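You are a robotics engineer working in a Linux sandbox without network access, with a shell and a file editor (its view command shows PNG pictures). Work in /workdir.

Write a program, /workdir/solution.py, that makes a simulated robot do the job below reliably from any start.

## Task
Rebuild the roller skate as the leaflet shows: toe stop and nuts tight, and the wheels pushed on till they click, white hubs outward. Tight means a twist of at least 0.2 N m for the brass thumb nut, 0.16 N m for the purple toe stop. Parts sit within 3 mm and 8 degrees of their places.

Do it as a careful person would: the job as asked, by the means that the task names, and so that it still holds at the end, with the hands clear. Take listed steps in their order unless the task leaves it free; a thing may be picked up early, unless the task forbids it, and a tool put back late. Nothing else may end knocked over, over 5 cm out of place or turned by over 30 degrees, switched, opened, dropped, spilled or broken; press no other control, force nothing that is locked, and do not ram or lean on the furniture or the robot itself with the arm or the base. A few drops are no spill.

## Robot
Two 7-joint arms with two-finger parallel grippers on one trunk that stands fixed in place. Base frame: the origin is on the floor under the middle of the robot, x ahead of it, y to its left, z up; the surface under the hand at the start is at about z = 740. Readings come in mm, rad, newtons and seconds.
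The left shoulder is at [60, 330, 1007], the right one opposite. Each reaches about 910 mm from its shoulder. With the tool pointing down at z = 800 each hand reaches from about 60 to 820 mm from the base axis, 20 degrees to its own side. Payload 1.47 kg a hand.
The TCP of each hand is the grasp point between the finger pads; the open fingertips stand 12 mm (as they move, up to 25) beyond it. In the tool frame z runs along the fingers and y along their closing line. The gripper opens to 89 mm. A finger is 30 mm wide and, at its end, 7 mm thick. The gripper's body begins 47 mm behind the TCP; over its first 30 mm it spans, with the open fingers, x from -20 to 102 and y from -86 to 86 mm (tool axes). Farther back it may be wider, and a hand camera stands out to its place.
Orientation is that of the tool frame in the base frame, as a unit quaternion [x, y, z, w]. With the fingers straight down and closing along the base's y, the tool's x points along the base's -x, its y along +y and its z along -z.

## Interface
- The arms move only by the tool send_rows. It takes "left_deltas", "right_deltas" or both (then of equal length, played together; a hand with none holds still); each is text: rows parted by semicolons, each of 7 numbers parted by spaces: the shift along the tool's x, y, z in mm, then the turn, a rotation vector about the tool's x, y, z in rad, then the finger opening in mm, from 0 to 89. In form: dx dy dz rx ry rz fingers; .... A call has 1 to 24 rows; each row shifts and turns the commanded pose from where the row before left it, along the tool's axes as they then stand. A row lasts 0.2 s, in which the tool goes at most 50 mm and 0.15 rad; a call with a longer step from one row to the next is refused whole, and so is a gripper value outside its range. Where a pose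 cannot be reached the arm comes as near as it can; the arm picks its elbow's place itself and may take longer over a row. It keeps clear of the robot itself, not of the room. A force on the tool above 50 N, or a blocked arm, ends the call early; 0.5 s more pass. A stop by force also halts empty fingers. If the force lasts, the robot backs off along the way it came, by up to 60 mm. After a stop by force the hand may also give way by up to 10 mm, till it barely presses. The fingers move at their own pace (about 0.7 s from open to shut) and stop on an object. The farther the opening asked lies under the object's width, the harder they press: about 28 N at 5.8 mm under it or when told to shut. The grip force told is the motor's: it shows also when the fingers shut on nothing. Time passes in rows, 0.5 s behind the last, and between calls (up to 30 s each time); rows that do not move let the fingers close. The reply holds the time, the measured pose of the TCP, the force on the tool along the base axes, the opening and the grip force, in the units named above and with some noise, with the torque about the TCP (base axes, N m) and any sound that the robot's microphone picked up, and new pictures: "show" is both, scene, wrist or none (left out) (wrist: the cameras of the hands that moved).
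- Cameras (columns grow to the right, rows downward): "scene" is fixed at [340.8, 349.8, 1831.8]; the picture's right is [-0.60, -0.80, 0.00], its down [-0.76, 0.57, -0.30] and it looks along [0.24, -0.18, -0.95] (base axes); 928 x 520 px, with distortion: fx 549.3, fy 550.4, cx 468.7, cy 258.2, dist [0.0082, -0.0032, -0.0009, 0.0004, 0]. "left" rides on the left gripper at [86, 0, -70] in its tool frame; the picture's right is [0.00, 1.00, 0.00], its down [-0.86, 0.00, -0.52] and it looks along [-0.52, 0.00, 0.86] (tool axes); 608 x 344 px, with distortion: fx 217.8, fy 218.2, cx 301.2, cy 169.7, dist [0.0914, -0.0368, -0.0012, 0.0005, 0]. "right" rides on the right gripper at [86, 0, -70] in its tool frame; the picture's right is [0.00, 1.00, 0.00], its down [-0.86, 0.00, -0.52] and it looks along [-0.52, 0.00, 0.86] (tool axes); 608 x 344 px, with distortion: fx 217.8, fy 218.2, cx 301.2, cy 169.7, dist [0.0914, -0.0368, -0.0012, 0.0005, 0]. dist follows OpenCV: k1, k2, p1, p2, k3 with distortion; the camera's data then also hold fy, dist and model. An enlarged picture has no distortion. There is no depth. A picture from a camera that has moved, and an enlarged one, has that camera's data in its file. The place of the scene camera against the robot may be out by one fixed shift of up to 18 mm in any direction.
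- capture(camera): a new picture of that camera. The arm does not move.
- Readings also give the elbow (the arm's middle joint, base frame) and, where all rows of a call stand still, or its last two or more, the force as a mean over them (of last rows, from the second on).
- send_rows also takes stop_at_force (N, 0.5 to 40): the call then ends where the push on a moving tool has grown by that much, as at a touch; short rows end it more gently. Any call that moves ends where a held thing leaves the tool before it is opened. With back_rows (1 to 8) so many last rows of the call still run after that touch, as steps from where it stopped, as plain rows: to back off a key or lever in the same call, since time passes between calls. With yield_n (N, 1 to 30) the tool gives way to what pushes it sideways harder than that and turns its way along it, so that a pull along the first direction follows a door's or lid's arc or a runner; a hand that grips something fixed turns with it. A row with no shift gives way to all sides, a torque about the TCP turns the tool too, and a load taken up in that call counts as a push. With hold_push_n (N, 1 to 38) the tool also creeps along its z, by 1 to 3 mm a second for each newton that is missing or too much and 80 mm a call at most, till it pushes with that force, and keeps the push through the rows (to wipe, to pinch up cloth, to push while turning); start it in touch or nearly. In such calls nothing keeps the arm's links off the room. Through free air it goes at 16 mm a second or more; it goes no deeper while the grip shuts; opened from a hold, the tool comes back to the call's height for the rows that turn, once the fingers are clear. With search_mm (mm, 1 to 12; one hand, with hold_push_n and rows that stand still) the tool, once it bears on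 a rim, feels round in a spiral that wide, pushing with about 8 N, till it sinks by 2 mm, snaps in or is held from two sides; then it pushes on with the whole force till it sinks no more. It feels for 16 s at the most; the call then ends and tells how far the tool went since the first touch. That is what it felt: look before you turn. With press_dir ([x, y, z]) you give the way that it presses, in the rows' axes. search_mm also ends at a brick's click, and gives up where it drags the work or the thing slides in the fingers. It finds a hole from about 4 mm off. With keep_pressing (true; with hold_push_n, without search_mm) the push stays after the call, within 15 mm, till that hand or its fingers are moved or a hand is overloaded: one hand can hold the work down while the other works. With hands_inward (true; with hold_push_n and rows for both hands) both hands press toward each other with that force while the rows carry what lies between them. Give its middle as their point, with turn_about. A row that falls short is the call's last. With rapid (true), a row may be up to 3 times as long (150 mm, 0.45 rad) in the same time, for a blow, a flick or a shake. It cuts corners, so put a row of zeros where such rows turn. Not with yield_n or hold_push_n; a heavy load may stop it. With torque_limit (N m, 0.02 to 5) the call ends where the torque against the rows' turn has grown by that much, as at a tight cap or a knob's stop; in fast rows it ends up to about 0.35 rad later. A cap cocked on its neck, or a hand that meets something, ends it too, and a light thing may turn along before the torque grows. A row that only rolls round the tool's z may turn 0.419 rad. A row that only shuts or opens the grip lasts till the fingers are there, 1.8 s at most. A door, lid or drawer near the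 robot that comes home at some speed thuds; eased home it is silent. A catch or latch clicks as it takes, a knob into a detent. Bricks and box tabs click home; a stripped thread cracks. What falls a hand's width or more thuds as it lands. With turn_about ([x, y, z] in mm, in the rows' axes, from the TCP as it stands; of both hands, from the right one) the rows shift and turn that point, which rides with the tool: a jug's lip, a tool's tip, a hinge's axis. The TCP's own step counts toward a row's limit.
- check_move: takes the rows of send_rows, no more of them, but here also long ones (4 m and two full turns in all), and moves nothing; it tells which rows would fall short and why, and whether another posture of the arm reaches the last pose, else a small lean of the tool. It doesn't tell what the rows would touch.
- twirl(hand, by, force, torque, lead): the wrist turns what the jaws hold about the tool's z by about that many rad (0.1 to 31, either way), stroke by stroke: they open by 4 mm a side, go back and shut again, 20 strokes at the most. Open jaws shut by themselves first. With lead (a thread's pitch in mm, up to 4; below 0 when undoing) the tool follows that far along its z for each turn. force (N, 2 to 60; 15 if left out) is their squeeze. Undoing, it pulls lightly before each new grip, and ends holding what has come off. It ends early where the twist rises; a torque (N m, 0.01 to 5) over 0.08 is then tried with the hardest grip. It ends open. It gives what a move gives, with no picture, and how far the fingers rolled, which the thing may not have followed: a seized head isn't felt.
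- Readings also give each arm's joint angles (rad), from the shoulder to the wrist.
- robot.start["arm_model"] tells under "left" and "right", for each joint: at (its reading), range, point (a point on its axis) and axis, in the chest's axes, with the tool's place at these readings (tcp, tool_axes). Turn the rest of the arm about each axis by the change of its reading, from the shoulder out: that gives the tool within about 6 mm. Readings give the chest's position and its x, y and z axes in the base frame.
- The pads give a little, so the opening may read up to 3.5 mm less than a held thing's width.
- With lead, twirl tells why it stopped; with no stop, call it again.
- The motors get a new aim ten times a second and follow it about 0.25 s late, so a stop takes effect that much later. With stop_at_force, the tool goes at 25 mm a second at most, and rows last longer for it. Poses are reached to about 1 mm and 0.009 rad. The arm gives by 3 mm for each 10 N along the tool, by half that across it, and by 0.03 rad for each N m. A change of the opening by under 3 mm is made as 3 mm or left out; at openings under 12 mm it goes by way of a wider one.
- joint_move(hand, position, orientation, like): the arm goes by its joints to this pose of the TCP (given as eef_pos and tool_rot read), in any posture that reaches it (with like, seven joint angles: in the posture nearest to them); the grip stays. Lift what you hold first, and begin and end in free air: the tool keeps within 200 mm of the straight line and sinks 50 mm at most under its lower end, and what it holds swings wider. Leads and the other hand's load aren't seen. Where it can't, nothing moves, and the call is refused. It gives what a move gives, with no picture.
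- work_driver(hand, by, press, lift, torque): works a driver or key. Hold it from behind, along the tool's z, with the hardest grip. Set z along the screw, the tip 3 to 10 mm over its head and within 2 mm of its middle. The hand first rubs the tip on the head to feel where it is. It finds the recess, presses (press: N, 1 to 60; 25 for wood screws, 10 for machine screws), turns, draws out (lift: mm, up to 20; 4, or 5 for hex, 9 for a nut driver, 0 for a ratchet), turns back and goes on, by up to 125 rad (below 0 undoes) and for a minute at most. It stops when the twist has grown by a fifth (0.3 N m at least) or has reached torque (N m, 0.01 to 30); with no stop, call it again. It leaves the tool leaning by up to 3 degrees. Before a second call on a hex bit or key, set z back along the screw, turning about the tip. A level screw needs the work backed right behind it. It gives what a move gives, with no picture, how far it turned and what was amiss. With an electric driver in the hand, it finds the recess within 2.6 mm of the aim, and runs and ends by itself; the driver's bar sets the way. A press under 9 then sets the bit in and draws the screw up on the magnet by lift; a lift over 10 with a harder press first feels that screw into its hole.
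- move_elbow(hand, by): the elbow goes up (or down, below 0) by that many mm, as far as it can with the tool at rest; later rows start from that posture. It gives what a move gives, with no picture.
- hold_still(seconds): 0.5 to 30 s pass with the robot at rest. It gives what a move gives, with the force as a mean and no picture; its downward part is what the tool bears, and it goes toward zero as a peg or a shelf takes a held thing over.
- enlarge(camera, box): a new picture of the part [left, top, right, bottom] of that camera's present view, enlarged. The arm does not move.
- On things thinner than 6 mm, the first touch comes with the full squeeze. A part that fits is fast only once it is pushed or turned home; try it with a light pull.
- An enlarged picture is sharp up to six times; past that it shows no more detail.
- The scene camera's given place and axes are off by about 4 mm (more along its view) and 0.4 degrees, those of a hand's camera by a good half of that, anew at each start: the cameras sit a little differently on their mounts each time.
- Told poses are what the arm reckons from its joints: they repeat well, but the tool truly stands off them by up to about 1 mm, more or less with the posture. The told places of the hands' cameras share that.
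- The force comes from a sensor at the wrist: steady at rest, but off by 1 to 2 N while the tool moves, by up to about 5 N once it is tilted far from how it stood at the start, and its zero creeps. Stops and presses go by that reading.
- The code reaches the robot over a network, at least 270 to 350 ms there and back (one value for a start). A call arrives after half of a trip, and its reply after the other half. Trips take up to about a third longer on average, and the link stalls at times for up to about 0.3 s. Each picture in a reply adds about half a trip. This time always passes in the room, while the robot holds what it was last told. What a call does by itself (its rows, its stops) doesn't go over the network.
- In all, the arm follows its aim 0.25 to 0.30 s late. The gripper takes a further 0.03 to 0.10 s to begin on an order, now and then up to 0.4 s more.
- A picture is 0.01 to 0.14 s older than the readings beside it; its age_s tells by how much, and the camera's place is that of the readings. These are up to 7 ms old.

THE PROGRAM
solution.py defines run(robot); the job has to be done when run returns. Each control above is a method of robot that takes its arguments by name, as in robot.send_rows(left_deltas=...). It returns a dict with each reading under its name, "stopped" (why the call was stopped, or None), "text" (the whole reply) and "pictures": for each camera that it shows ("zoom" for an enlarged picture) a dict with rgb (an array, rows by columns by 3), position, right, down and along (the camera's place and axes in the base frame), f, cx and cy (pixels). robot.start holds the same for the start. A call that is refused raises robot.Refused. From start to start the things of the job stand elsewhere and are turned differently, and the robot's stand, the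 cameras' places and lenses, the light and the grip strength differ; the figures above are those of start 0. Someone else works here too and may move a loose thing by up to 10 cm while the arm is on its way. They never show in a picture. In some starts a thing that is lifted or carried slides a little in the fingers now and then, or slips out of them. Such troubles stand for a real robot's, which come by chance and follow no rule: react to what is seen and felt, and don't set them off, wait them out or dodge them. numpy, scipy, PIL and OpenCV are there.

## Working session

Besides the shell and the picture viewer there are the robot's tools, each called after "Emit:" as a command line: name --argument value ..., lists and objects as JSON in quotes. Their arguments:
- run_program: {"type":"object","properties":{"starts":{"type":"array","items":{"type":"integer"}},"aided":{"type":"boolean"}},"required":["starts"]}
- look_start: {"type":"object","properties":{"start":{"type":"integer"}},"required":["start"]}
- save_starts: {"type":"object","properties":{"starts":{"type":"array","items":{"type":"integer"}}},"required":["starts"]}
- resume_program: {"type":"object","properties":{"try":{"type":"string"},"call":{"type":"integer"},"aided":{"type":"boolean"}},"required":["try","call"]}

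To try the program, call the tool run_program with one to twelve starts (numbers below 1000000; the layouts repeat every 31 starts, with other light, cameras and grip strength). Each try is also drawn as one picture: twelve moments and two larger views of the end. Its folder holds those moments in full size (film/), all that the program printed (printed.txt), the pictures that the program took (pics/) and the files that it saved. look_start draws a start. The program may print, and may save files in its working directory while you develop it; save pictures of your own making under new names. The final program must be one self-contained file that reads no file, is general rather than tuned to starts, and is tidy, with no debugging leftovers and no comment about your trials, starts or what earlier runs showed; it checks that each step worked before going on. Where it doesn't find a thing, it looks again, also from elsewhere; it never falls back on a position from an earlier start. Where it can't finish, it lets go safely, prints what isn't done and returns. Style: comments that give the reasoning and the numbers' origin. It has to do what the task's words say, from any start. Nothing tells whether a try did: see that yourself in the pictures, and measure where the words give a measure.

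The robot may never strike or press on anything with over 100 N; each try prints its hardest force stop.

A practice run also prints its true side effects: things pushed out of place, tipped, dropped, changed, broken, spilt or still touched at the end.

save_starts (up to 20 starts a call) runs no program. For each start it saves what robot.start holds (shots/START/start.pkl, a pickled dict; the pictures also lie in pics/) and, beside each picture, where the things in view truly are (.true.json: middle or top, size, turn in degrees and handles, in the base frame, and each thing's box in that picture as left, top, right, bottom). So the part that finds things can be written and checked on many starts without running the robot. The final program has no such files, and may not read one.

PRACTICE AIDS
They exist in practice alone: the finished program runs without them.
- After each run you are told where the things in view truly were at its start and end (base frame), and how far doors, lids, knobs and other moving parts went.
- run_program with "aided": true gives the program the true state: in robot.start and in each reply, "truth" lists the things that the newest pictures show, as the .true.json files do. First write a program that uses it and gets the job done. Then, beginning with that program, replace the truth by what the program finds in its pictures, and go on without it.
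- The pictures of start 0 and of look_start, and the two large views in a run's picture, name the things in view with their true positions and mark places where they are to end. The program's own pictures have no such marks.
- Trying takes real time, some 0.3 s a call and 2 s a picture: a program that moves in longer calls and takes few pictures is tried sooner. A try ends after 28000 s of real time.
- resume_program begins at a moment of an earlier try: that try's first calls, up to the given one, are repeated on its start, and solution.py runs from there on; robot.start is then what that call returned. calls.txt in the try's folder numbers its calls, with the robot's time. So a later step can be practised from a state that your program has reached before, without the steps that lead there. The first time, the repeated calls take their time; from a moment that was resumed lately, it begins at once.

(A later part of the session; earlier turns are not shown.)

```bash
cd /workdir; sed -n 1,700p solution.py
```

```text
"""Rebuilds the roller skate in the leaflet's order: toe stop, washers, orange cushions, trucks, blue cushions,
washers, thumb nuts, wheels.

Things are measured by fitting the edges of simple models to the hand cameras' pictures. Each part is looked at
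again just before it is gripped, is sighted together with its pin, slid on by feel, and checked in a picture once the
hand has let go. Threads are tightened against the wrist's torque reading; wheels are pushed till they click.
A part that has been moved or has slipped out is searched for, and turned over if it lies the wrong way.
"""
import collections
import contextlib
import functools
import itertools
import math
import operator

import cv2
import numpy as np
from scipy.optimize import linear_sum_assignment
from scipy.spatial import cKDTree
from scipy.spatial.transform import Rotation

X, Y, Z = np.eye(3)
rad = math.radians
first = operator.itemgetter(0)
FIXED = 1e-4  # the leeway of a shift or turn that a fit must leave alone
LEANING = (3, 3, 3, 0.2, 0.2, 0.2)  # and the leeways of a part that may lie anyhow


# ---------------------------------------------------------------- geometry
# A pose is a 4 x 4 matrix; lengths are mm, angles rad.

def unit(v):
    v = np.asarray(v, float)
    return v / np.maximum(np.linalg.norm(v, axis=-1, keepdims=True), 1e-9)


def spin(rotvec):
    return cv2.Rodrigues(np.asarray(rotvec, float))[0]


def rotvec_of(R):
    return Rotation.from_matrix(R).as_rotvec()


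def pose(p=(0, 0, 0), R=None):
    T = np.eye(4)
    T[:3, 3] = p
    if R is not None:
        T[:3, :3] = R
    return T


def inverse(T):
    return pose(-T[:3, :3].T @ T[:3, 3], T[:3, :3].T)


def apply(T, points):
    return np.asarray(points, float) @ T[:3, :3].T + T[:3, 3]


def shifted(T, by):
    return pose(T[:3, 3] + by, T[:3, :3])


def turned(T, rotvec, about):
    """The pose T after a turn about an axis through the point `about`."""
    R = spin(rotvec)
    return pose(about + R @ (T[:3, 3] - about), R @ T[:3, :3])


def frame(axis):
    """Some rotation whose z is `axis`."""
    z = unit(axis)
    y = unit(np.cross(z, X if abs(z[0]) < 0.9 else -Z))
    return np.c_[np.cross(y, z), y, z]


def bearing(v):
    return math.atan2(v[1], v[0])


class Solid:
    """A box, or a cylinder along its own z, by its pose and half sizes.

    A cylinder may have a `bore` of some radius, or a `taper` by which it narrows downward (mm a mm).
    Neither counts for distances to it. `drawn` tells whether it shows edges: True, False or 'outline'.
    """

    def __init__(self, T, half, is_round, drawn=True, taper=0.0, bore=0.0):
        self.T, self.half, self.is_round = T, np.array(half, float), is_round
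        self.drawn, self.taper, self.bore = drawn, taper, bore

    def moved(self, T):
        return Solid(T @ self.T, self.half, self.is_round, self.drawn, self.taper, self.bore)

    def radius(self, z):
        return self.half[0] - self.taper * (self.half[2] - z)

    def local(self, points):
        return (points - self.T[:3, 3]) @ self.T[:3, :3]

    def distance(self, points):
        q = np.abs(self.local(points))
        if self.is_round:
            q = np.stack([np.hypot(q[..., 0], q[..., 1]), q[..., 2]], -1) - self.half[1:]
        else:
            q = q - self.half
        return np.linalg.norm(np.maximum(q, 0), axis=-1) + np.minimum(q.max(-1), 0)

    def hides(self, eye, points):
        """Which points it hides; it is shrunk a little so as not to hide its own outline."""
        o, d, half = self.local(eye), self.local(points) - self.local(eye), self.half - 0.15
        d[np.abs(d) < 1e-9] = 1e-9
        a, b = (-half - o) / d, (half - o) / d
        enter, leave = np.minimum(a, b).max(1), np.maximum(a, b).min(1)
        if self.is_round:
            dd = d[:, 0] ** 2 + d[:, 1] ** 2
            mid = -(d[:, :2] @ o[:2]) / dd
            chord = np.sqrt(np.maximum(mid ** 2 - (o[:2] @ o[:2] - half[0] ** 2) / dd, 0))
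            enter, leave = np.maximum(enter, mid - chord), np.minimum(leave, mid + chord)
        hit = (enter < leave) & (enter < 1) & (leave > 0)
        if self.taper or self.bore:
            x, y, z = (o + np.linspace(enter, np.minimum(leave, 1), 9 if self.taper else 2)[..., None] * d).T
            out = np.hypot(x, y)
            hit &= (out < self.radius(z) - 0.15 if self.taper else out > self.bore + 0.15).any(1)
        return hit

    def edges(self, eye, step):
        """Its rims and outline as seen from `eye`: a list of (points, tangents)."""
        c, R, h = self.T[:3, 3], self.T[:3, :3], self.half
        if self.is_round:
            ends = [(c + z * R[:, 2], self.radius(z)) for z in (-h[2], h[2])]
            found = [circle(end, R, radius, step) for end, radius in ends]
            e = self.local(eye)
            if self.drawn == 'outline':  # a rounded rim shows only where the surface turns away
                points, tangents = found[int(e[2] > 0)]
                away = (np.cross(tangents, R[:, 2]) * (eye - points)).sum(1) < 0
                found[int(e[2] > 0)] = points[away], tangents[away]
            cosine = self.radius(e[2]) / max(math.hypot(e[0], e[1]), 1e-9)
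            if abs(cosine) < 0.95:
                for a in (bearing(e) - math.acos(cosine), bearing(e) + math.acos(cosine)):
                    out = R[:, 0] * math.cos(a) + R[:, 1] * math.sin(a)
                    found.append(line(*(end + radius * out for end, radius in ends), step))
            return found
        arms = (R * h).T
        return [line(mid - arms[i], mid + arms[i], step) for i in range(3)
                for mid in (c + s * arms[i - 1] + t * arms[i - 2] for s in (-1, 1) for t in (-1, 1))]


def rod(radius, start, end, drawn=True):
    start, end = np.array(start, float), np.array(end, float)
    return Solid(pose((start + end) / 2, frame(end - start)),
                 [radius, radius, np.linalg.norm(end - start) / 2], True, drawn)


def post(radius, z0, z1, x=0.0, y=0.0, drawn=True, **options):
    return Solid(pose((x, y, (z0 + z1) / 2)), [radius, radius, (z1 - z0) / 2], True, drawn, **options)


def box(xs, ys, zs, drawn=True):
    spans = np.array([xs, ys, zs], float)
    return Solid(pose(spans.mean(1)), np.abs(spans[:, 1] - spans[:, 0]) / 2, False, drawn)


def circle(centre, R, radius, step):
    a = np.linspace(0, 2 * math.pi, max(12, int(2 * math.pi * radius / step)), endpoint=False)[:, None]
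    return (centre + radius * (np.cos(a) * R[:, 0] + np.sin(a) * R[:, 1]),
            np.cos(a) * R[:, 1] - np.sin(a) * R[:, 0])


def line(a, b, step):
    n = max(1, int(np.linalg.norm(b - a) / step))
    return a + (np.arange(n)[:, None] + 0.5) / n * (b - a), np.tile(unit(b - a), (n, 1))


def skin(solids, step):
    """Points spread over the surfaces of solids, their edges included."""
    points = []
    for s in solids:
        axes = [np.linspace(-h, h, max(2, math.ceil(2 * h / step) + 1)) for h in s.half]
        grid = np.stack(np.meshgrid(*axes), -1).reshape(-1, 3)
        grid = grid[(np.abs(grid) > s.half - 1e-6).any(1)]
        if s.is_round:  # squeeze the square section into a round one
            out = np.abs(grid[:, :2]).max(1, keepdims=True) / s.half[0]
            grid[:, :2] = unit(grid[:, :2]) * out * s.radius(grid[:, 2:])
        points.append(apply(s.T, grid))
    return np.concatenate(points)


class Shape:
    """A thing's solids, and level circles (x, y, z, radius) on them: holes, hubs, chamfers."""

    def __init__(self, solids, circles=()):
        self.solids, self.circles = list(solids), list(circles)

    def placed(self, T):
        return [s.moved(T) for s in self.solids]

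    def edges(self, T, eye, step, screens=()):
        """Points and tangents of the edges that `eye` sees with the thing at T, past the solids `screens`."""
        solids = self.placed(T)
        found = [e for s in solids if s.drawn for e in s.edges(eye, step)]
        found += [circle(apply(T, c[:3]), T[:3, :3], c[3], step) for c in self.circles]
        points, tangents = (np.concatenate(part) for part in zip(*found))
        seen = np.ones(len(points), bool)
        for s in solids + list(screens):
            seen &= ~s.hides(eye, points)
        return points[seen], tangents[seen]


# ---------------------------------------------------------------- pictures

def camera_of(picture):
    """The told pose of a picture's camera: x to the right, y down, z along the view."""
    return pose(picture['position'], spin(rotvec_of(np.c_[picture['right'], picture['down'], picture['along']])))


class View:
    """A picture with its camera; `screens` are solids known to stand in it (the fingers)."""

    def __init__(self, picture, camera=None, screens=()):
        camera = camera_of(picture) if camera is None else camera
        self.rgb, self.eye, self.axes = np.asarray(picture['rgb']), camera[:3, 3], camera[:3, :3].T
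        self.f = np.array([picture['f'], picture.get('fy', picture['f'])])
        self.centre = np.array([picture['cx'], picture['cy']])
        self.dist = np.array(picture.get('dist', np.zeros(5)), float)
        self.size = np.array(self.rgb.shape[1::-1])
        self.screens = list(screens)

    def project(self, points):
        v = (np.asarray(points, float) - self.eye) @ self.axes.T
        depth = np.maximum(v[..., 2], 1.0)
        x, y = v[..., 0] / depth, v[..., 1] / depth
        k1, k2, p1, p2, _ = self.dist
        r2 = np.minimum(x * x + y * y, 3.0)  # the lens model folds back beyond the picture's corners
        k = 1 + k1 * r2 + k2 * r2 * r2
        u = np.stack([x * k + 2 * p1 * x * y + p2 * (r2 + 2 * x * x),
                      y * k + 2 * p2 * x * y + p1 * (r2 + 2 * y * y)], -1)
        return u * self.f + self.centre

    def inside(self, uv, margin=1):
        return ((uv >= margin) & (uv <= self.size - 1 - margin)).all(-1)

    def ray(self, uv):
        aim = (np.asarray(uv, float) - self.centre) / self.f
        v = aim.copy()
        for _ in range(12):  # undo the distortion by iteration
            d = np.concatenate([v, np.ones(v.shape[:-1] + (1,))], -1) @ self.axes
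            v = v + aim - (self.project(self.eye + 100 * d) - self.centre) / self.f
        return unit(d)

    def on_level(self, uv, z):
        d = self.ray(uv)
        return self.eye + d * (z - self.eye[2]) / np.minimum(d[..., 2:], -1e-3)

    def pixel_size(self, point):
        return max((point - self.eye) @ self.axes[2], 20.0) / self.f[0]

    def slopes(self):
        """Each colour's slope along columns and rows, in units of the picture's own grain."""
        image = cv2.GaussianBlur(np.log(self.rgb.astype(np.float32) + 30), (0, 0), 0.9)
        gx, gy = cv2.Sobel(image, -1, 1, 0), cv2.Sobel(image, -1, 0, 1)
        grain = np.float32(np.clip(np.percentile(np.sqrt((gx ** 2 + gy ** 2).sum(2)), 35), 0.03, 0.09))
        return gx / grain, gy / grain

    def directions(self):
        """The direction of the edge at each pixel, as a vector at twice its angle: an edge has no front or back."""
        gx, gy = self.slopes
        xx, yy, xy = (gx * gx).sum(2), (gy * gy).sum(2), (gx * gy).sum(2)
        return cv2.GaussianBlur(np.dstack([xx - yy, 2 * xy]) / (xx + yy + 4)[..., None], (0, 0), 1.2)

    def outline(self, shape, T, screens=(), spacing=3.0):
        """The shape's visible edges: their points in space and in the picture, and their normals there."""
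        step = spacing * self.pixel_size(T[:3, 3])
        points, tangents = shape.edges(T, self.eye, step, self.screens + list(screens))
        uv = self.project(points)
        along = unit(self.project(points + 0.05 * tangents) - uv)
        return points, uv, np.c_[-along[:, 1], along[:, 0]]

    def edge_peaks(self, uv, normals, reach):
        """Where edges cross each normal within `reach` pixels, and how clear they are (0 to 1)."""
        offsets = np.arange(-reach - 1, reach + 1.1, 0.5)
        at = (uv[:, None] + offsets[:, None] * normals[:, None]).astype(np.float32)
        gx, gy = (cv2.remap(g, at[..., 0], at[..., 1], cv2.INTER_LINEAR) for g in self.slopes)
        nx, ny = normals[:, 0, None, None], normals[:, 1, None, None]
        across = np.linalg.norm(gx * nx + gy * ny, axis=2)
        lengthwise = np.linalg.norm(gx * ny - gy * nx, axis=2)
        before, here, after = across[:, :-4], across[:, 2:-2], across[:, 4:]
        peak = (here >= across[:, 1:-3]) & (here > across[:, 3:-1])
        between = np.clip((after - before) / np.maximum(2 * (2 * here - before - after), 1e-6), -0.5, 0.5)
        excess = np.maximum(here - 1.5 * lengthwise[:, 2:-2] - 0.7, 0)
        return offsets[2:-2] + between, peak * excess / (excess + 1.5)


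def edge_misfits(view, shape, T, screens, reach):
    """For each edge point of the shape, the likeliest edge of the picture within `reach` pixels.

    Returns the points, their normals, the edges' offsets, how clear they are, and each point's share:
    points that fall together in the picture count as one, so that no pose gains by lining up its rims.
    """
    points, uv, normals = view.outline(shape, T, screens)
    keep = view.inside(uv, 3)
    points, uv, normals = points[keep], uv[keep], normals[keep]
    if not len(points):
        return points, normals, np.zeros(0), np.zeros(0), np.zeros(0)
    offsets, clear = view.edge_peaks(uv, normals, math.ceil(reach))
    weights = clear * np.exp(-2 * (offsets / reach) ** 2)
    best = np.arange(len(uv)), weights.argmax(1)
    shares = 1 / cKDTree(uv).query_ball_point(uv, 2.4, return_length=True)
    return points, normals, offsets[best], weights[best], shares


def fit(shape, guess, views, leeway, screens=(), pull=8.0, axes=None):
    """Pulls the shape's edges onto those of the pictures and returns its pose.

    leeway: how far the guess may be off, as three shifts and three turns along `axes` (else the base's).
    pull: from how many pixels away an edge draws at first.
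    """
    basis = np.kron(np.eye(2), np.eye(3) if axes is None else axes)
    stiffness = basis @ np.diag(1 / np.square(leeway)) @ basis.T
    T = guess
    for reach in np.r_[np.geomspace(pull, 2.5, 6), 2.5, 2.5]:
        lhs = stiffness.copy()
        rhs = -stiffness @ np.r_[T[:3, 3] - guess[:3, 3], rotvec_of(T[:3, :3] @ guess[:3, :3].T)]
        for view in views:
            points, normals, offsets, weights, shares = edge_misfits(view, shape, T, screens, reach)
            uv = view.project(points)
            push = np.stack([((view.project(points + 0.01 * a) - uv) * normals).sum(1) / 0.01 for a in (X, Y, Z)], 1)
            J = np.c_[push, np.cross(points - T[:3, 3], push)]
            weights = weights * shares / 8  # neighbouring points share their errors
            lhs += J.T @ (J * weights[:, None])
            rhs += J.T @ (weights * offsets)
        step = np.linalg.solve(lhs, rhs)
        T = shifted(turned(T, step[3:], T[:3, 3]), step[:3])
    return T


def best_fit(shape, guesses, views, leeway, screens=(), **options):
< truncated lines 341-439 >
...    """Its pose with its middle over the point `at` and its lowest point as high as that."""
        R = spin(yaw * Z) @ frame(up).T
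        return pose(at - R @ self.middle * (1, 1, 0) - (self.skin @ up).min() * Z, R)

    def lies(self, at):
        """All its poses at rest there, close enough together that one of them fits."""
        yaws = np.radians(np.arange(0, 360, 6))
        return [self.lying(up, at, yaw) for up in self.ups
                for yaw in (yaws if self is TRUCK or abs(up[2]) < 1 else [0])]

    def tumbles(self, T):
        """Poses in the place of T that it can take when it leans on something; a truck keeps its axle's bearing."""
        rolls = np.radians(np.arange(0, 360, 30))
        if self is not TRUCK:
            return [pose(T[:3, 3], spin(yaw * Z) @ spin(rad(tilt) * Y))
                    for yaw in rolls for tilt in range(15, 180 if self is TOE_STOP else 90, 20)]
        return [pose(apply(T, AXLE) - R @ AXLE, R) for end in (-1, 1) for pitch in (-0.4, 0, 0.4) for roll in rolls
                for R in [spin((bearing(T[:3, 1]) + end * math.pi / 2) * Z) @ spin(pitch * X) @ spin(roll * Y)]]


def ring(name, height, radius, flat, chamfer, colour, drawn=True, ups=(Z, X)):
    """`flat` is the radius of its faces; over the height `chamfer` it widens from there to the full radius."""
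    end, bore = height / 2, 5.33
    shape = Shape([post(radius, chamfer - end, end - chamfer, drawn=drawn, bore=bore),
                   post(flat, -end, end, drawn=False, bore=bore)],
                  [(0, 0, z, r) for z in (-end, end) for r in (bore, flat)])
    return Kind(name, shape, 2 * radius, height, colour, ups)


# Round parts have their origin in the middle and z along the hole: up on the skate, or outward for a wheel.
OVER = pose(R=spin(math.pi * X))
WASHER = ring('steel washer', 5.0, 13.4, 12.7, 0.75, 'steel')
ORANGE = ring('orange cushion', 12.0, 12.4, 11.95, 0.8, 'warm', 'outline')
BLUE = ring('blue cushion', 11.0, 12.35, 11.95, 0.9, 'blue', 'outline')
NUT = ring('brass thumb nut', 11.0, 13.0, 12.8, 0.6, 'warm', 'outline', (Z, X, -Z))
TOE_STOP = Kind('toe stop', Shape([post(19, -4, 12.6), post(15.8, 0, 15.5, drawn=False),  # rubber, chamfer, cone
                                   post(19, -15.5, -4, taper=0.7)],
                                  [(0, 0, 15.5, 15.8), (0, 0, -15.5, 5.0)]),
                38.0, 31.0, 'purple', (Z, X, -Z, (1, 0, 0.7)))  # it can also rest on its cone
WHEEL = Kind('wheel', Shape([post(26.85, -11.8, 11.8, drawn='outline'),  # tread, then the rounded sides
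                             post(25.1, -15, 15, drawn=False)],
                            [(0, 0, z, r) for z in (-15, 15) for r in (25.1, 17)]  # the sides' rims, hubs and bore
                            + [(0, 0, -15, 5.4), (0, 0, 15, 4.1)]),
             54.0, 30.0, 'pink', (Z, X, -Z))

# Truck frame: the middle of its ring, x toward the pivot, y along the axle.
AXLE_X, AXLE_Z, TUBE_END, AXLE_END = 24.0, 12.0, 35.5, 63.3
AXLE, WHEEL_SEAT = np.array([AXLE_X, 0, AXLE_Z]), 36.0
TRUCK = Kind('truck', Shape([post(14.58, -3, 3, bore=5.45),
                             rod(6.9, (AXLE_X, -TUBE_END, AXLE_Z), (AXLE_X, TUBE_END, AXLE_Z)),
                             rod(3.8, (AXLE_X, -AXLE_END, AXLE_Z), (AXLE_X, AXLE_END, AXLE_Z)),
                             box((28, 41), (-11.2, 11.2), (-2, 14)),  # block, link to the ring, pivot
                             box((12, 30), (-8, 8), (-3, 3), False),
                             post(3.6, -22, 0, 36, drawn='outline')], [(0, 0, s, 5.45) for s in (-3, 3)]),
             14.0, 6.0, 'steel',
             # upright on its stand; off that it rests on pivot, ring and one axle end, on its block, or upside down
             (Z, (0.39, 0.43, 0.81), (0.39, -0.43, 0.81), -X, (0.38, 0, -0.92)))


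def board_layout(side):
    """The parts on a board and the board itself, from its top under the blue cushion, x away from the wheels.

    side: +1 where the nut lies toward +y, -1 for the mirror image. Washers and the truck stand on raised pegs.
    """
    parts = [(kind, pose((0, side * y, z))) for kind, y, z in
             ((WASHER, -110, 10.5), (ORANGE, -55, 6), (BLUE, 0, 5.5), (WASHER, 55, 10.5), (NUT, 113, 5.5))]
    parts.append((TRUCK, pose((-117, side * 68, 27.2))))
    parts += [(WHEEL, pose((-105, side * y, 30), frame(side * Y))) for y in (-113, -45)]
    solids = [box((-148, 38.5), (side * -143, side * 153), (-BOARD_THICKNESS, 0))]
    pegs = ((7, 8, 0, -110), (4, 17, 0, -110), (4, 12, 0, -55), (4, 12, 0, 0), (7, 8, 0, 55), (4, 17, 0, 55),
            (11, 24, -117, 68), (4, 35, -117, 68))
    solids += [post(radius, 0, top, x, side * y, drawn=False) for radius, top, x, y in pegs]
    solids += [box((x - 2.5, x + 2.5), (side * y - 21, side * y + 21), (0, 6), False)  # the wheels' rails
               for x in (-120, -90) for y in (-113, -45)]
    return parts, Shape(solids)


# ---------------------------------------------------------------- the hand
# Tool frame. The figures are the task's, with the outline filled in from pictures of the hand.

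OPEN = 89.0


def fingertip(gap):
    """How far the fingertips stand beyond the TCP: they swing on 55 mm links, from 12 mm (open) to 25."""
    return math.sqrt(55 ** 2 - (gap / 2 - 9) ** 2) - 30


def finger_solids(gap, pad=0.0):
    g, tip = gap / 2, fingertip(gap)
    return [box((-half - pad, half + pad), (s * (g + y0 - pad), s * (g + y1 + pad)), (tip + z0, tip + z1 + pad))
            for s in (-1, 1) for half, y0, y1, z0, z1 in
            ((15, 0, 7.5, -38, 0), (15, 5, 14, -42, -12), (12, 2, 25, -57, -36), (10, 10, 52, -100, -52))]


HAND_BODY = [box((-20, 20), (-45, 45), (-77, -47)), box((-32, 32), (-50, 50), (-135, -77)),
             post(44, -290, -135), box((-62, -30), (-18, 18), (-118, -72)),
             box((72, 103), (-15, 15), (-98, -64)), rod(7, (30, 0, -120), (86, 0, -80))]


def pads_shape(gap):
    """The fingertips as the hand's own camera sees them: a rubber pad on a plate."""
    g, tip = gap / 2, fingertip(gap)
    return Shape([box((-15, 15), (s * (g + y0), s * (g + y1)), (tip - 70, tip + z1))
                  for s in (-1, 1) for y0, y1, z1 in ((0, 2, -1.0), (2.2, 7.6, -0.15))])


# ---------------------------------------------------------------- finding things

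# Hue from and to (degrees), saturation from and to, brightness from and to.
COLOURS = {'pink': (325, 363, 0.45, 1, 0.15, 1), 'purple': (268, 322, 0.3, 1, 0.1, 1),
           'blue': (195, 250, 0.3, 1, 0.1, 1), 'orange': (12, 30, 0.7, 1, 0.25, 1),
           'wood': (26, 46, 0.4, 0.85, 0.2, 1), 'steel': (0, 360, 0, 0.55, 0.1, 1),
           'warm': (5, 70, 0.25, 1, 0.1, 1)}  # orange and brass as they look in any light; their sizes differ


def has_colour(rgb, name):
    hsv = cv2.cvtColor(np.atleast_2d(rgb).reshape(1, -1, 3).astype(np.float32) / 255, cv2.COLOR_RGB2HSV)
    h, s, v = hsv[0].T
    h0, h1, s0, s1, v0, v1 = COLOURS[name]
    return (((h - h0) % 360 <= h1 - h0) & (s >= s0) & (s <= s1) & (v >= v0) & (v <= v1)).reshape(np.shape(rgb)[:-1])


def colours_at(view, points):
    """The picture's colours where these points are; black outside it."""
    uv = view.project(points).astype(np.float32)
    flat = uv.reshape(-1, uv.shape[-2], 2) if uv.ndim > 2 else uv[None]
    return cv2.remap(view.rgb, flat[..., 0], flat[..., 1], cv2.INTER_LINEAR).reshape(uv.shape[:-1] + (3,))


def blobs(view, colour, z, least, most):
    """Patches of a colour whose area at the height z lies between the two (mm²): their middles at that height."""
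    mask = cv2.morphologyEx(has_colour(view.rgb, colour).astype(np.uint8), cv2.MORPH_CLOSE, np.ones((3, 3)))
    _, _, stats, middles = cv2.connectedComponentsWithStats(mask)
    found = [(stat[cv2.CC_STAT_AREA], view.on_level(uv, z)) for stat, uv in zip(stats[1:], middles[1:]) if stat[4] > 4]
    found = [(area * view.pixel_size(p) ** 2, p) for area, p in found if np.hypot(*p[:2]) < 1150]
    return [p for area, p in sorted(found, key=lambda f: -f[0]) if least < area < most]


def spot_boards(view):
    """Boards in a picture as (score, pose, side): from each blue patch, the turn that puts the rest in place."""
    z = TABLE_Z + BOARD_THICKNESS
    yaws = np.radians(np.arange(0, 360, 2))
    turns = Rotation.from_rotvec(yaws[:, None] * Z).as_matrix()
    patch = np.array([(x, y, 0) for x in (-8, 0, 8) for y in (-8, 0, 8)])
    signs = [('pink', patch + (-105, -113, 35)), ('pink', patch + (-105, -45, 35)), ('orange', patch + (0, -55, 12)),
             ('wood', np.array([(x, y, 0) for x in (-45, 28) for y in (-125, -60, 20, 85, 140)]))]
    found = []
    for blue in blobs(view, 'blue', z + BLUE.height, 150, 900)[:8]:
        origin = np.r_[blue[:2], z]
        for side in (-1, 1):
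            placing = (turns * (1, side, 1)).transpose(0, 2, 1)
            score = np.mean([has_colour(colours_at(view, origin + points @ placing), colour).mean(1)
                             for colour, points in signs], 0)
            score = sum(np.roll(score, k) for k in range(-2, 3)) / 5
            found.append((float(score.max()), pose(origin, turns[score.argmax()]), side))
    return sorted((f for f in found if f[0] > 0.55), key=lambda f: -f[0])


def strangeness(view, kind, point, boards, known):
    """How much each pixel round the point looks like a stray part, from 0 to 1.

    It must have the part's colour, lie on no `known` solid, and differ in tint from the boards, from the table
    and from what is usual round it. Tints are ratios of red, green and blue, which shadows hardly change.
    """
    size = view.pixel_size(point)
    light = np.log(cv2.GaussianBlur(view.rgb, (0, 0), 1).astype(np.float32) + 12)
    tint = np.clip(128 + 100 * (light - light.mean(2, keepdims=True)), 0, 255).astype(np.uint8)
    usual = [cv2.medianBlur(tint, 2 * min(int(55 / size), 100) + 1)]  # over twice a wheel's width
    for margin in (-20, 20):  # along the boards' edges: on the wood, and on the table
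        rim = skin([box((-148 - margin, 38 + margin), (-148 - margin, 148 + margin), (-1, 0))], 12)
        rim = rim[(np.abs(rim[:, 0] + 55) > 92 + margin) | (np.abs(rim[:, 1]) > 147 + margin)]
        uv = view.project(np.concatenate([apply(board, rim) for board in boards]))
        uv = uv[view.inside(uv)].astype(int)
        usual += [np.median(tint[uv[:, 1], uv[:, 0]], 0)] if len(uv) > 10 else []
    unlike = np.min([np.linalg.norm(np.float32(tint) - other, axis=2) for other in usual], 0)
    unlike = np.clip(unlike / 12 - 0.5, 0, 1)  # steel, the faintest, differs by 12 to 30
    strange = np.float32(unlike * has_colour(view.rgb, kind.colour))
    for solid in known + view.screens:
        hull = cv2.convexHull(np.clip(view.project(skin([solid], 10)), -3000, 3000).astype(np.int32))
        cv2.fillConvexPoly(strange, hull, 0)
    return cv2.morphologyEx(strange, cv2.MORPH_OPEN, np.ones((math.ceil(3.5 / size),) * 2))  # edges mix two tints


def suspects(view, strange, kind, point):
    """Up to six strange lumps within 170 mm of the point, at its height; the near ones count for more."""
    size, lumps = view.pixel_size(point), []
    blurred = cv2.GaussianBlur(strange, (0, 0), 7 / size)
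    while blurred.max() > 0.12:
        _, most, _, at = cv2.minMaxLoc(blurred)
        spot = view.on_level(at, point[2])
        lumps.append((np.linalg.norm(spot - point), most, spot))
        cv2.circle(blurred, at, int((kind.radius + 10) / size), 0.0, -1)
    return [spot for away, _, spot in sorted(lumps, key=lambda lump: lump[0] / 300 - lump[1]) if away < 170][:6]


def white_side_out(view, T):
    """A wheel's pose with z toward its white hub: T itself, unless the picture clearly shows otherwise."""
    side = math.copysign(1, (view.eye - T[:3, 3]) @ T[:3, 2])
    face = T[:3, 3] + side * WHEEL.height / 2 * T[:3, 2]
    rings = np.array([circle(face, T[:3, :3], r, r / 12)[0] for r in (12, 21)])  # 75 points each on hub and tyre
    hidden = np.any([finger.hides(view.eye, ring) for finger in view.screens for ring in rings], 0)
    seen = view.inside(view.project(rings)).all(0) & ~hidden
    if side * unit(view.eye - face) @ T[:3, 2] < 0.2 or seen.sum() < 20:
        return T
    hub, tyre = np.median(colours_at(view, rings[:, seen]), 1)
    # A white hub is about as green as the pink beside it is red; a black one a fifth, or with a sheen nearly half.
    return T @ OVER if (hub[1] < 0.5 * tyre[0] if side > 0 else hub[1] > 0.62 * tyre[0]) else T


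# ---------------------------------------------------------------- the arms

OUT_OF_REACH = 'out of reach'  # the reply's words for a row that fell short


class Trouble(Exception):
    """A step that did not work out, but may be tried again."""


class Defeat(Exception):
    """What ends the job."""


class Chain:
    """An arm's joints as robot.start gives them. It works on whole stacks of postures at once."""

    def __init__(self, start, name):
        model = start['arm_model'][name]
        chest = pose(start['chest position'], np.transpose(start['chest axes']))
        self.rest = np.array(model['at'])
        self.low, self.high = np.transpose(model['range'])
        self.points = apply(chest, model['point'])
        self.axes = unit(np.array(model['axis']) @ chest[:3, :3].T)
        self.tool = chest @ pose(model['tcp'], spin(rotvec_of(np.transpose(model['tool_axes']))))
        self.shoulder = self.points[0]
        self.length = np.linalg.norm(self.points[[3, 4]] - self.points[[1, 3]], axis=1).sum()

    def forward(self, q):
        """The tool's poses, and each joint's point and axis."""
        T, points, axes = np.tile(np.eye(4), (len(q), 1, 1)), [], []
        for point, axis, angles in zip(self.points, self.axes, (q - self.rest).T):
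            points.append(T[:, :3, :3] @ point + T[:, :3, 3])
            axes.append(T[:, :3, :3] @ axis)
            link = np.tile(np.eye(4), (len(q), 1, 1))
            link[:, :3, :3] = Rotation.from_rotvec(angles[:, None] * axis).as_matrix()
            link[:, :3, 3] = point - link[:, :3, :3] @ point
            T = T @ link
        return T @ self.tool, np.stack(points, 1), np.stack(axes, 1)

    def solve(self, targets):
        """Elbow-up postures for these tool poses, and by how many mm each misses."""
        out = targets[:, :3, 3] - 200 * targets[:, :3, 2] - self.shoulder
        q = np.tile([0, 0.2, 0, 1.6, 0, 1.0, 0], (len(targets), 1))
        q[:, 0] = np.arctan2(out[:, 1], out[:, 0]) * np.sign(self.axes[0, 2])
        T, _, axes = self.forward(q)
        between = T[:, :3, :3].transpose(0, 2, 1) @ targets[:, :3, :3]
        roll = np.arctan2(between[:, 1, 0] - between[:, 0, 1], between[:, 0, 0] + between[:, 1, 1])
        q[:, 6] = roll * np.sign(axes[0, 6] @ T[0, :3, 2])
        for pull in np.r_[np.full(22, 0.15), np.zeros(8)]:
            T, points, axes = self.forward(q)
            error = np.c_[(targets[:, :3, 3] - T[:, :3, 3]) / 300,
                          rotvec_of(targets[:, :3, :3] @ T[:, :3, :3].transpose(0, 2, 1))]
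```

```bash
cd /workdir; ls runs/066_start25/film; ls runs/066_start25/pics | tail -30 | tr '\n' ' '; tail -30 runs/066_start25/calls.txt | cut -c1-200
```

```text
00_0s.png
01_33s.png
02_112s.png
03_167s.png
04_243s.png
05_345s.png
06_541s.png
07_746s.png
08_919s.png
09_1076s.png
10_1330s.png
11_1493s.png
613_zoom.json 613_zoom.png 617_zoom.json 617_zoom.png 621_zoom.json 621_zoom.png 640_zoom.json 640_zoom.png 645_zoom.json 645_zoom.png 650_zoom.json 650_zoom.png 667_zoom.json 667_zoom.png 672_zoom.json 672_zoom.png 678_zoom.json 678_zoom.png 693_zoom.json 693_zoom.png 698_zoom.json 698_zoom.png 703_zoom.json 703_zoom.png 721_zoom.json 721_zoom.png 725_zoom.json 725_zoom.png 727_zoom.json 727_zoom.png 641 1441.6 s enlarge
642 1445.4 s send_rows
643 1447.4 s send_rows
644 1453.2 s send_rows
645 1456.4 s send_rows
646 1456.8 s enlarge
647 1458.9 s send_rows
648 1462.8 s send_rows
649 1463.9 s send_rows
650 1465.1 s send_rows
651 1466.2 s send_rows
652 1467.3 s send_rows
653 1468.5 s send_rows
654 1469.6 s send_rows
655 1470.7 s send_rows
656 1471.8 s send_rows
657 1472.8 s send_rows
658 1473.9 s send_rows
659 1475.4 s send_rows
660 1476.7 s send_rows
661 1478.0 s send_rows
662 1479.7 s send_rows
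663 1480.1 s enlarge
664 1482.2 s send_rows
665 1484.9 s joint_move
666 1486.3 s send_rows
667 1486.6 s enlarge
668 1489.4 s joint_move
669 1489.7 s enlarge
670 1493.0 s joint_move
```

```bash
cd /workdir; sed -n 700,1130p solution.py
```

```text
                          rotvec_of(targets[:, :3, :3] @ T[:, :3, :3].transpose(0, 2, 1))]
            Jt = np.concatenate([np.cross(axes, T[:, None, :3, 3] - points) / 300, axes], 2)
            J = Jt.transpose(0, 2, 1)
            untwist = -pull * q * (0, 0, 1, 0, 1, 0, 0)  # the spare freedom keeps upper arm and forearm untwisted
            rest = error[..., None] - J @ untwist[..., None]
            step = untwist + (Jt @ np.linalg.solve(J @ Jt + 2e-3 * np.eye(6), rest))[..., 0]
            step *= np.minimum(1, 0.4 / np.maximum(np.abs(step).max(1, keepdims=True), 1e-9))
            q = np.clip(q + step, self.low, self.high)
        return q, 300 * np.linalg.norm(error, axis=1)


class Arm:
    """One arm with its gripper and camera. T is the measured pose of the tool, `aim` the commanded one."""

    def __init__(self, robot, name):
        self.robot, self.name = robot, name
        self.chain = Chain(robot.start, name)
        self.clicks = 0
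        self.read(robot.start)
        self.aim, self.opening = self.T, OPEN
        self.lens = robot.start['pictures'][name]
        self.mount = self.told_mount = inverse(self.T) @ camera_of(self.lens)

    def read(self, reply):
        own = {key[len(self.name) + 1:]: value for key, value in reply.items() if key.startswith(self.name)}
        self.T = pose(own['eef_pos'], Rotation.from_quat(own['tool_rot']).as_matrix())
        self.joints, self.gap = np.array(own['joint angles']), own['finger_gap']
        self.force, self.torque = np.array(own['wrist_force']), np.array(own['torque'])
        self.stopped = reply['stopped'] or (OUT_OF_REACH if OUT_OF_REACH in reply['text'] else None)
        self.clicks += any(text.startswith('heard') and ('snap' in text or 'click' in text)
                           for text in reply['text'].splitlines())

    def send(self, rows, **options):
        text = '; '.join(' '.join(f'{n:.4f}' for n in (*row, self.opening)) for row in rows)
        self.read(self.robot.send_rows(**{f'{self.name}_deltas': text}, **options))

    def move(self, *poses, step=40.0, turn=0.13, rest=True, **options):
        """Commands the tool through these poses in straight lines; returns why it stopped early, if it did."""
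        rows, aim = [], self.aim
        for begin, end in zip((aim,) + poses, poses):
            shift, rotvec = end[:3, 3] - begin[:3, 3], rotvec_of(end[:3, :3] @ begin[:3, :3].T)
            n = max(1, math.ceil(max(np.linalg.norm(shift) / step, np.linalg.norm(rotvec) / turn)))
            for k in range(1, n + 1):
                row = inverse(aim) @ pose(begin[:3, 3] + shift * k / n, spin(rotvec * k / n) @ begin[:3, :3])
                # The robot rounds rows to 0.1 mm; rounding here lets the next row make up for it.
                rows.append(np.r_[row[:3, 3].round(1), rotvec_of(row[:3, :3]).round(4)])
                aim = aim @ pose(rows[-1][:3], spin(rows[-1][3:]))
        if rest and (np.linalg.norm(rows[-1][:3]) > 12 or np.linalg.norm(rows[-1][3:]) > 0.15):
            rows += [np.zeros(6)] * 2  # after a fast row the arm needs 0.9 s to come to rest
        for k in range(0, len(rows), 24):
            self.send(rows[k:k + 24], **options)
            if self.stopped:
                break
        self.aim = self.T if self.stopped else aim
        return self.stopped

    def press(self, direction, rows, **options):
        """Goes along `direction`, at 3 mm a row, till it pushes with 6 N; eases off and returns where it got."""
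        free = self.force
        self.send([np.zeros(6)] * rows, hold_push_n=6, press_dir=(direction @ self.T[:3, :3]).tolist(), **options)
        reached = self.T
        self.ease(free)
        return reached

    def ease(self, free):
        """Gives way till the force reads as it did in free air, so that the hand won't spring when it lets go."""
        for _ in range(5):
            self.aim, load = self.T, self.force - free
            if np.linalg.norm(load) < 2.5:
                return
            self.move(shifted(self.aim, 0.4 * load), rest=False)
        self.aim = self.T

    def swing(self, T):
        """Goes by the joints, which also untwists the arm."""
        like = self.chain.solve(T[None])[0][0]
        try:
            self.read(self.robot.joint_move(hand=self.name, position=T[:3, 3].tolist(), like=like.tolist(),
                                            orientation=Rotation.from_matrix(T[:3, :3]).as_quat().tolist()))
            self.aim = self.T if self.stopped else T
        except self.robot.Refused as refusal:
            self.move(T)  # both ends are high up, so the straight way is free too

    def fingers(self, opening):
        self.opening = opening
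        self.send([np.zeros(6)])

    def view_from(self, T, picture=None):
        """The hand's camera with the tool at T; without a picture it serves to tell what would be seen."""
        return View(picture or self.lens, T @ self.mount, [s.moved(T) for s in finger_solids(self.gap, 0.8)])

    def look(self, points=None):
        """A new picture of the hand's camera, enlarged so as just to hold these points if any are given."""
        if points is None:
            picture = self.robot.capture(camera=self.name)['pictures'][self.name]
        else:
            picture = enlarged(self.robot, self.name, self.view_from(self.T), points)
        self.T = camera_of(picture) @ inverse(self.told_mount)  # the arm creeps by up to 1 mm after a move
        return self.view_from(self.T, picture)

    def find_camera(self):
        """The camera sits a few mm off its told place; its own fingertips, which are known, show by how much."""
        self.fingers(44)
        shape, tip = pads_shape(self.gap), fingertip(self.gap)
        view = self.look(apply(self.T, [(x, y, tip + z) for x in (-19, 19) for y in (-35, 35) for z in (-20, 5)]))
        view.screens, along = [], view.axes[2]
        starts = [T for depth in range(-6, 7, 3)
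                  for _, T in search(shape, shifted(self.T, depth * along), view, 7, across=along)]
        score, T = best_fit(shape, starts, [view], (3, 3, 3, FIXED, FIXED, FIXED), pull=10)
        if score > 0.35:
            self.mount = inverse(T) @ self.T @ self.mount
        return score > 0.35


def enlarged(robot, camera, view, points):
    uv = view.project(points)
    low, high = uv.min(0), uv.max(0)
    half = view.size / 2 * np.clip(((high - low) / view.size).max(), 1 / 6, 1)  # sharp up to six times
    middle = np.clip((low + high) / 2, half, view.size - half)
    corners = np.r_[middle - half, middle + half]
    return robot.enlarge(camera=camera, box=[int(n) for n in corners])['pictures']['zoom']


def around(point, radius):
    """The corners of an octahedron: enough to frame a ball in a picture."""
    return point + radius * np.r_[np.eye(3), -np.eye(3)]


# ---------------------------------------------------------------- grips and places

Grip = collections.namedtuple('Grip', 'cost T width')  # T is the tool's pose in the part's frame


def tilted(azimuth, tilt):
    """Fingers down, then leaning by `tilt` toward the camera's side, which lies along `azimuth`."""
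    return spin(azimuth * Z) @ np.diag([1.0, -1, -1]) @ spin(tilt * Y)


def pinch(cost, R, width, at=(0, 0, 0), past=0.0):
    """A grip with the fingertips some mm `past` the point `at`."""
    return Grip(cost, pose(at + (past - fingertip(width)) * R[:, 2], R), width)


def rim_grips(kind, low, tilts=range(0, 51, 10)):
    """Across a part that lies flat, with the fingers' lowest corner `low` mm over its underside.

    Leaning gives the reach that the far kingpin needs; at about 40 degrees the camera looks straight down.
    """
    return [pinch(((tilt - 38) / 25) ** 2, R, kind.width, (tilt / 7.5 - 6, 0, low - kind.height / 2) + 15 * R[:, 0])
            for tilt in tilts for R in [tilted(0, rad(tilt))]]


def side_grips(kind):
    """Level fingers just fit between sole and axle; on a part that leans off the plate they reach lower."""
    return [grip for low in (2.4, 0.4, -1.6) for grip in rim_grips(kind, low, (60, 70, 75, 80, 85, 90))]


def tread_grips():
    """Across the tread from the white side, so that the push runs through the middle of the pads."""
    return [pinch(((tilt - 55) / 40) ** 2, tilted(0, -rad(tilt)), WHEEL.width, past=18)
            for tilt in (45, 55, 65, 77, 90)]


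def axle_grips(leans, rolls, past, out=31.5, width=TRUCK.width):
    """On either end of the truck's tube, where the fingers pass its block and ring. Shallow ones cost more."""
    return [pinch(((lean - 10) / 30) ** 2 + min((roll / 35) ** 2, 2) + 12 / past - 0.75,
                  spin(rad(roll) * Y) @ tilted(-end * math.pi / 2, rad(lean)), width,
                  AXLE + end * (out + min(abs(lean), 20) * past / 72) * Y, past)
            for end, lean, roll in itertools.product((-1, 1), leans, rolls)]


def all_round_grips(width, azimuth=0.0, past=0.0):
    """Across a ring or cylinder from every side, a little past its axis."""
    return [pinch(3.0, R, width, past=max(past, 5 * abs(R[0, 2])))
            for tilt in range(-180, 180, 10) for R in [tilted(azimuth, rad(tilt))]]


def pivot_grips():
    """On the pivot of a truck that lies upside down, with the fingers' lowest corner just short of its block."""
    return [pinch(3.0, R, 7.2, (36, 0, -6) + min(tilt / 2, 13) * R[:, 0]) for tilt in range(0, 61, 15)
            for azimuth in range(0, 360, 20) for R in [spin(math.pi * X) @ tilted(rad(azimuth), rad(tilt))]]


def face_grips(kind):
    """On the flat faces of a round part that lies on its side; the shallow ones get over low things beside it."""
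    return [pinch(5 - past / 8, np.c_[side * Y, -side * Z, -X], kind.height, past=past)
            for side in (-1, 1) for past in (3, -5)]


def poke(tilt, lean):
    """The shut fingers with their lowest edge on a point. Leaning sideways, the hand gets best under an overhang."""
    R = tilted(0, rad(tilt)) @ spin(rad(lean) * X)
    return pinch((tilt + abs(lean)) / 30, R, 0.0, R @ (np.sign(R[2].round(3)) * (15, 7.5, 0)))


# A washer stands free on its peg and overhangs its seat, so the fingers may reach below it. The others
# lie on the board and come to lie on something wider. The toe stop's cone ends 11.5 mm up.
GRIPS = {WASHER: rim_grips(WASHER, -2.5), ORANGE: rim_grips(ORANGE, 2.7), BLUE: rim_grips(BLUE, 2.7),
         NUT: rim_grips(NUT, 2.7), TOE_STOP: rim_grips(TOE_STOP, 12), WHEEL: tread_grips(),
         TRUCK: axle_grips(range(-10, 31, 10), range(-40, 41, 10), 16)}
# For parts that have been moved or dropped: more grips that can fit them, and some that can only shift them.
ROLLS, LEANS = range(-180, 180, 10), range(-30, 46, 15)
MORE_GRIPS = {kind: grips + all_round_grips(kind.width) for kind, grips in GRIPS.items()}
MORE_GRIPS[WASHER] += rim_grips(WASHER, 1.2)
MORE_GRIPS[TRUCK] = axle_grips([0], ROLLS, 3) + axle_grips(LEANS, ROLLS, 8) + axle_grips(LEANS, ROLLS, 14)
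ODD_GRIPS = {kind: face_grips(kind) + side_grips(kind) * (kind.height < 15) for kind in GRIPS}
# A truck also by its pivot or bare axle; by the very tips, where axle or tube lie flat on the top; and by its ring.
ODD_GRIPS[TRUCK] = pivot_grips() + axle_grips((0, 15), ROLLS, 8, 52.5, 7.6)
ODD_GRIPS[TRUCK] += [grip for end in ((52.5, 7.6), ()) for grip in axle_grips([0], range(-180, 180, 5), 2, *end)]
ODD_GRIPS[TRUCK] += [grip for azimuth in (-20, 0, 20, 160, 180, 200) for grip in all_round_grips(29.2, rad(azimuth), 4)]
FINGERTIPS = [poke(tilt, lean) for tilt in (5, 25, 45, 58) for lean in (-35, 0, 35)]
TURN_STEP = rad(10)
TURNS = [pose(R=spin(k * TURN_STEP * Z)) for k in range(36)]
# The twist (N m) is the task's; pitch and length are measured.
Thread = collections.namedtuple('Thread', 'twist pitch length')
THREADS = {NUT: Thread(0.2, 1.5, 8.7), TOE_STOP: Thread(0.16, 1.8, 7.3)}
SPREAD = 20.0   # how much wider than a part the fingers come at it
LET_GO = 11.0   # and how much wider they leave it, where there is less room


def drawn_back(kind, T):
    """The shift that frees open fingers at T, if one of them may lie under the part; else they just rise."""
    return -20 * T[:3, 2] * (kind is TRUCK or abs(T[2, 1]) > 0.3)


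def turns_of(kind):
    """The turns about its own axis that leave a part as it was."""
    return TURNS[:1] if kind is TRUCK else TURNS


def ups_within_reach(grip):
    """Directions in a part's frame that can point up while this grip holds it over a top, the most upright first."""
    ups = [spin(rad(angle) * Y)[:, 2] for angle in sorted(range(-165, 181, 15), key=abs)]
    return [up for up in ups if grip.T[:3, 2] @ up < -0.6] or ups


def awkwardness(up):
    """The cost of letting a part go with this direction up; from 30 degrees or less it still settles upright."""
    return (math.acos(min(up[2], 1)) / rad(15)) ** 2


class Part:
    """T is None while the part is in a hand or missing; it is then looked for from its `last` pose outward."""

    def __init__(self, kind, T):
        self.kind, self.T, self.last, self.slot = kind, T, T, None

    def solids(self):
        return self.kind.shape.placed(self.T)


class Slot:
    """A part's place on its `host` (the skate, or the truck in another slot), and the pin it slides onto.

    T is the seated part's pose on the host; it comes in along its own z and meets the pin `entry` mm before.
    """

    def __init__(self, name, kind, T, entry, host=None):
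        self.name, self.kind, self.T, self.entry, self.host = f'{name} {kind.name}'.strip(), kind, T, entry, host
        self.part, self.fitter, self.fast = None, None, False  # fast: felt to be tight, or heard to click
        radius, flat = {TOE_STOP: (4.0, 3.0), WHEEL: (3.8, 3.0)}.get(kind, (4.87, 4.0))
        end = entry - kind.height / 2
        self.pin = Shape([post(radius, end - 11, end - 1.3), post(flat, end - 2, end, drawn=False)],
                         [(0, 0, end, flat)])
        self.pin_end = np.array([0, 0, end])


def leaflet():
    """The slots in the leaflet's order. Within a step the far one comes first, while the way to it is free."""
    slots = [Slot('', TOE_STOP, pose((STUD_X, 0, BOSS_TOP + TOE_STOP.height / 2)), STUD_TOP - BOSS_TOP)]
    z = SEAT_TOP
    for layer, kind in (('lower ', WASHER), ('', ORANGE), ('', TRUCK), ('', BLUE), ('upper ', WASHER), ('', NUT)):
        for end, yaw in (('rear', 0), ('front', math.pi)):  # both pivots point away from the skate's middle
            slots.append(Slot(layer + end, kind, pose((KINGPIN_X[end], 0, z + kind.height / 2), spin(yaw * Z)),
                              KINGPIN_TOP - z))
        z += kind.height
    for truck in [s for s in slots if s.kind is TRUCK]:
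        for side in (1, -1):
            T = pose((AXLE_X, side * (WHEEL_SEAT + WHEEL.height / 2), AXLE_Z), frame(side * Y))
            hand = 'left' if side * truck.T[1, 1] > 0 else 'right'
            slots.append(Slot(f'{truck.name.split()[0]} {hand}', WHEEL, T, AXLE_END - WHEEL_SEAT, truck))
    return slots


@functools.cache
def hand_points(narrow, wide):
    """Points on the hand with its fingers at two openings, and the room that each of them needs.

    Errors are about 1 mm at the fingertips and grow toward the wrist, whose outline is known less well.
    """
    points = np.concatenate([skin(finger_solids(narrow)[::4], 7), skin(finger_solids(wide)[::4], 7),
                             skin(finger_solids(wide), 16), skin(HAND_BODY, 24)])
    return points, 1 + 0.06 * np.maximum(fingertip(wide) - 15 - points[:, 2], 0)


class Planner:
    """Rates tool poses for one arm among the given solids: the lower the better, inf if impossible."""

    def __init__(self, arm, solids, outward):
        self.arm, self.solids, self.outward = arm, solids, outward
        reach = np.array([np.abs(s.T[:3, :3]) @ s.half for s in solids])
        middles = np.array([s.T[:3, 3] for s in solids])
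        self.lows, self.highs = middles - reach, middles + reach

    def strain(self, poses):
        """The cost of reaching each pose, and the elbow's and the wrist's place there."""
        chain = self.arm.chain
        q, miss = chain.solve(poses)
        joints = chain.forward(q)[1]
        spare = chain.length - np.linalg.norm(joints[:, 4] - chain.shoulder, axis=1)
        room = np.minimum(q - chain.low, chain.high - q).min(1)
        # The robot stalls when less than about 10 mm of stretch are left, and may flip a wrist that is straight.
        cost = (30 / np.maximum(spare, 1)) ** 2 + (0.25 / np.maximum(room, 0.01)) ** 2
        cost += 0.04 / (q[:, 5] ** 2 + 0.03) + 0.2 * (q[:, [2, 4]] ** 2).sum(1)
        return np.where((miss < 1) & (spare > 15) & (room > 0.12), cost, np.inf), joints[:, 3:5]

    def crowding(self, T, limbs, hand, way):
        """The cost of how near the hand comes to things at T, and on the way there (a list of shifts)."""
        local, needs = hand
        points = apply(T, local)
        # What stands behind the kit (the leaflet, leaning back) is not measured: keep out of there if possible.
        beyond = ((points - T[:3, 3]) @ (self.outward - 0.4 * Z)).max()
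        radii, needs = np.r_[np.zeros(len(local)), np.full(5, 65)], np.r_[needs, np.full(5, 12)]
        points, ample = np.r_[points, np.linspace(*limbs, 5)], (radii + 4 * needs)[:, None]
        room = 4.0  # in units of the need; more than this counts as ample
        for shift in way:
            # Only points that come near a solid's bounding box are worth measuring.
            lows, highs = points + shift - ample, points + shift + ample
            for k in np.flatnonzero(((self.lows < highs.max(0)) & (self.highs > lows.min(0))).all(1)):
                near = np.flatnonzero(lows[:, 2] < self.highs[k, 2])
                near = near[((lows[near] < self.highs[k]) & (highs[near] > self.lows[k])).all(1)]
                if len(near):
                    gaps = self.solids[k].distance(points[near] + shift) - radii[near]
                    room = min(room, (gaps / needs[near]).min())
                if room <= 1:
                    return np.inf
        return 3 / room ** 2 + max(0, beyond - 35) / 25

    def room_for(self, points):
        """How far these points are from the nearest solid, if that is under 10 mm."""
        near = ((self.lows < points.max(0) + 10) & (self.highs > points.min(0) - 10)).all(1)
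        return min((self.solids[k].distance(points).min() for k in np.flatnonzero(near)), default=10.0)

    def table(self, stands, grips):
        """The tool's poses for each grip on the part in each of its `stands`, with their strains and limbs."""
        poses = np.array(stands)[None] @ np.array([grip.T for grip in grips])[:, None]
        costs, limbs = np.full(poses.shape[:2], np.inf), np.zeros(poses.shape[:2] + (2, 3))
        down = poses[..., 2, 2] < 0.1  # no hand can come from below
        if down.any():
            costs[down], limbs[down] = self.strain(poses[down])
        return zip(grips, poses, costs, limbs)

    def best(self, kind, stands, grips, spread, way, extra=0.0):
        """For each grip the cheapest stand, as (cost, its index). `way` must be free, and its end in reach."""
        ends, found = self.table([shifted(T, way[-1]) for T in stands], grips), []
        for (grip, poses, costs, limbs), (_, _, end_costs, _) in zip(self.table(stands, grips), ends):
            best, hand = (np.inf, 0), hand_points(grip.width + 6, grip.width + spread)
            costs = costs + 0.3 * end_costs + extra
            for k in costs.argsort():
                if costs[k] + 0.8 >= best[0]:  # crowding adds 0.2 at the least, and seldom under 0.8
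                    break
                back = drawn_back(kind, poses[k])
                shifts = [np.zeros(3)] * bool(back.any()) + [back + shift for shift in way]
                best = min(best, (costs[k] + self.crowding(poses[k], limbs[k], hand, shifts), k))
            found.append(best)
        return found

    def widest(self, stands, grips, way):
        """For each grip the longest free arc round a thread, as (cost, its first stand's index, its angle)."""
        found = []
        for grip, poses, costs, limbs in self.table(stands, grips):
            hand, middle, ends = hand_points(grip.width + 6, grip.width + LET_GO), costs.argmin(), []
            for direction in (1, -1):
                n = -1
                while n < 10:  # 100 degrees either way: the last joint then stays well inside its range
                    k = (middle + direction * (n + 1)) % len(poses)
                    if costs[k] > 1.2 or self.crowding(poses[k], limbs[k], hand, way) > 3:
                        break
                    n += 1
                ends.append(n)
            arc, within = sum(ends) * TURN_STEP, (middle + np.arange(-ends[1], ends[0] + 1)) % len(poses)
            found.append((6 / arc + 4 * costs[within].mean(), within[-1], arc) if arc > 0.8 else (np.inf, 0, 0.0))
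        return found


# ---------------------------------------------------------------- the bench

class Bench:
    """What stands where on the table, and how the arms get about over it."""

    def __init__(self, robot):
        self.robot = robot
        self.arms = [Arm(robot, 'left'), Arm(robot, 'right')]
        self.busy = None        # the arm that is over the work
        self.skate = None       # its pose
        self.boards = []        # their poses
        self.fixtures = [box((-2000, 2000), (-2000, 2000), (0, TABLE_Z))]
        self.parts = []

    def over_pins(self):
        return self.skate[2, 3] + KINGPIN_TOP

    def top_under(self, point):
        on_board = any(s.distance(np.r_[point[:2], TABLE_Z + 1]) < 0 for s in self.fixtures)
        return TABLE_Z + BOARD_THICKNESS * on_board

    def assembly(self):
        """The solids of the skate and of the parts on it."""
        return SKATE.placed(self.skate) + [s for part in self.parts if part.slot for s in part.solids()]

    def solids(self):
        """The solids of all things whose places are known."""
        return self.fixtures + SKATE.placed(self.skate) + [s for p in self.parts if p.T is not None for s in p.solids()]

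    def room(self, kind, T):
        """The gap between a part at T and the nearest thing; below 0 if they overlap."""
        return min(solid.distance(apply(T, kind.skin)).min() for solid in self.solids())

    def high(self):
        """A height of the TCP from which a joint move, which may sink 50 mm, clears the kingpins."""
        return self.over_pins() + 85

    def raised(self, T, points):
        """The pose T, lifted if need be till these points of its frame clear the kingpins."""
        return shifted(T, max(self.over_pins() + 18 - apply(T, points)[:, 2].min(), 0) * Z)

    def ways_out(self, kind, T):
        """Lists of shifts that take a part at T to where it can go straight up, from under the skate or an axle."""
        x, _, z = apply(inverse(self.skate), T[:3, 3])
        away = (T[:3, 3] - apply(self.skate, (np.clip(x, -88, 100), 0, 0))) * (1, 1, 0)  # from the sole's middle line
        on_skate, off = z > -50, np.linalg.norm(away)
```

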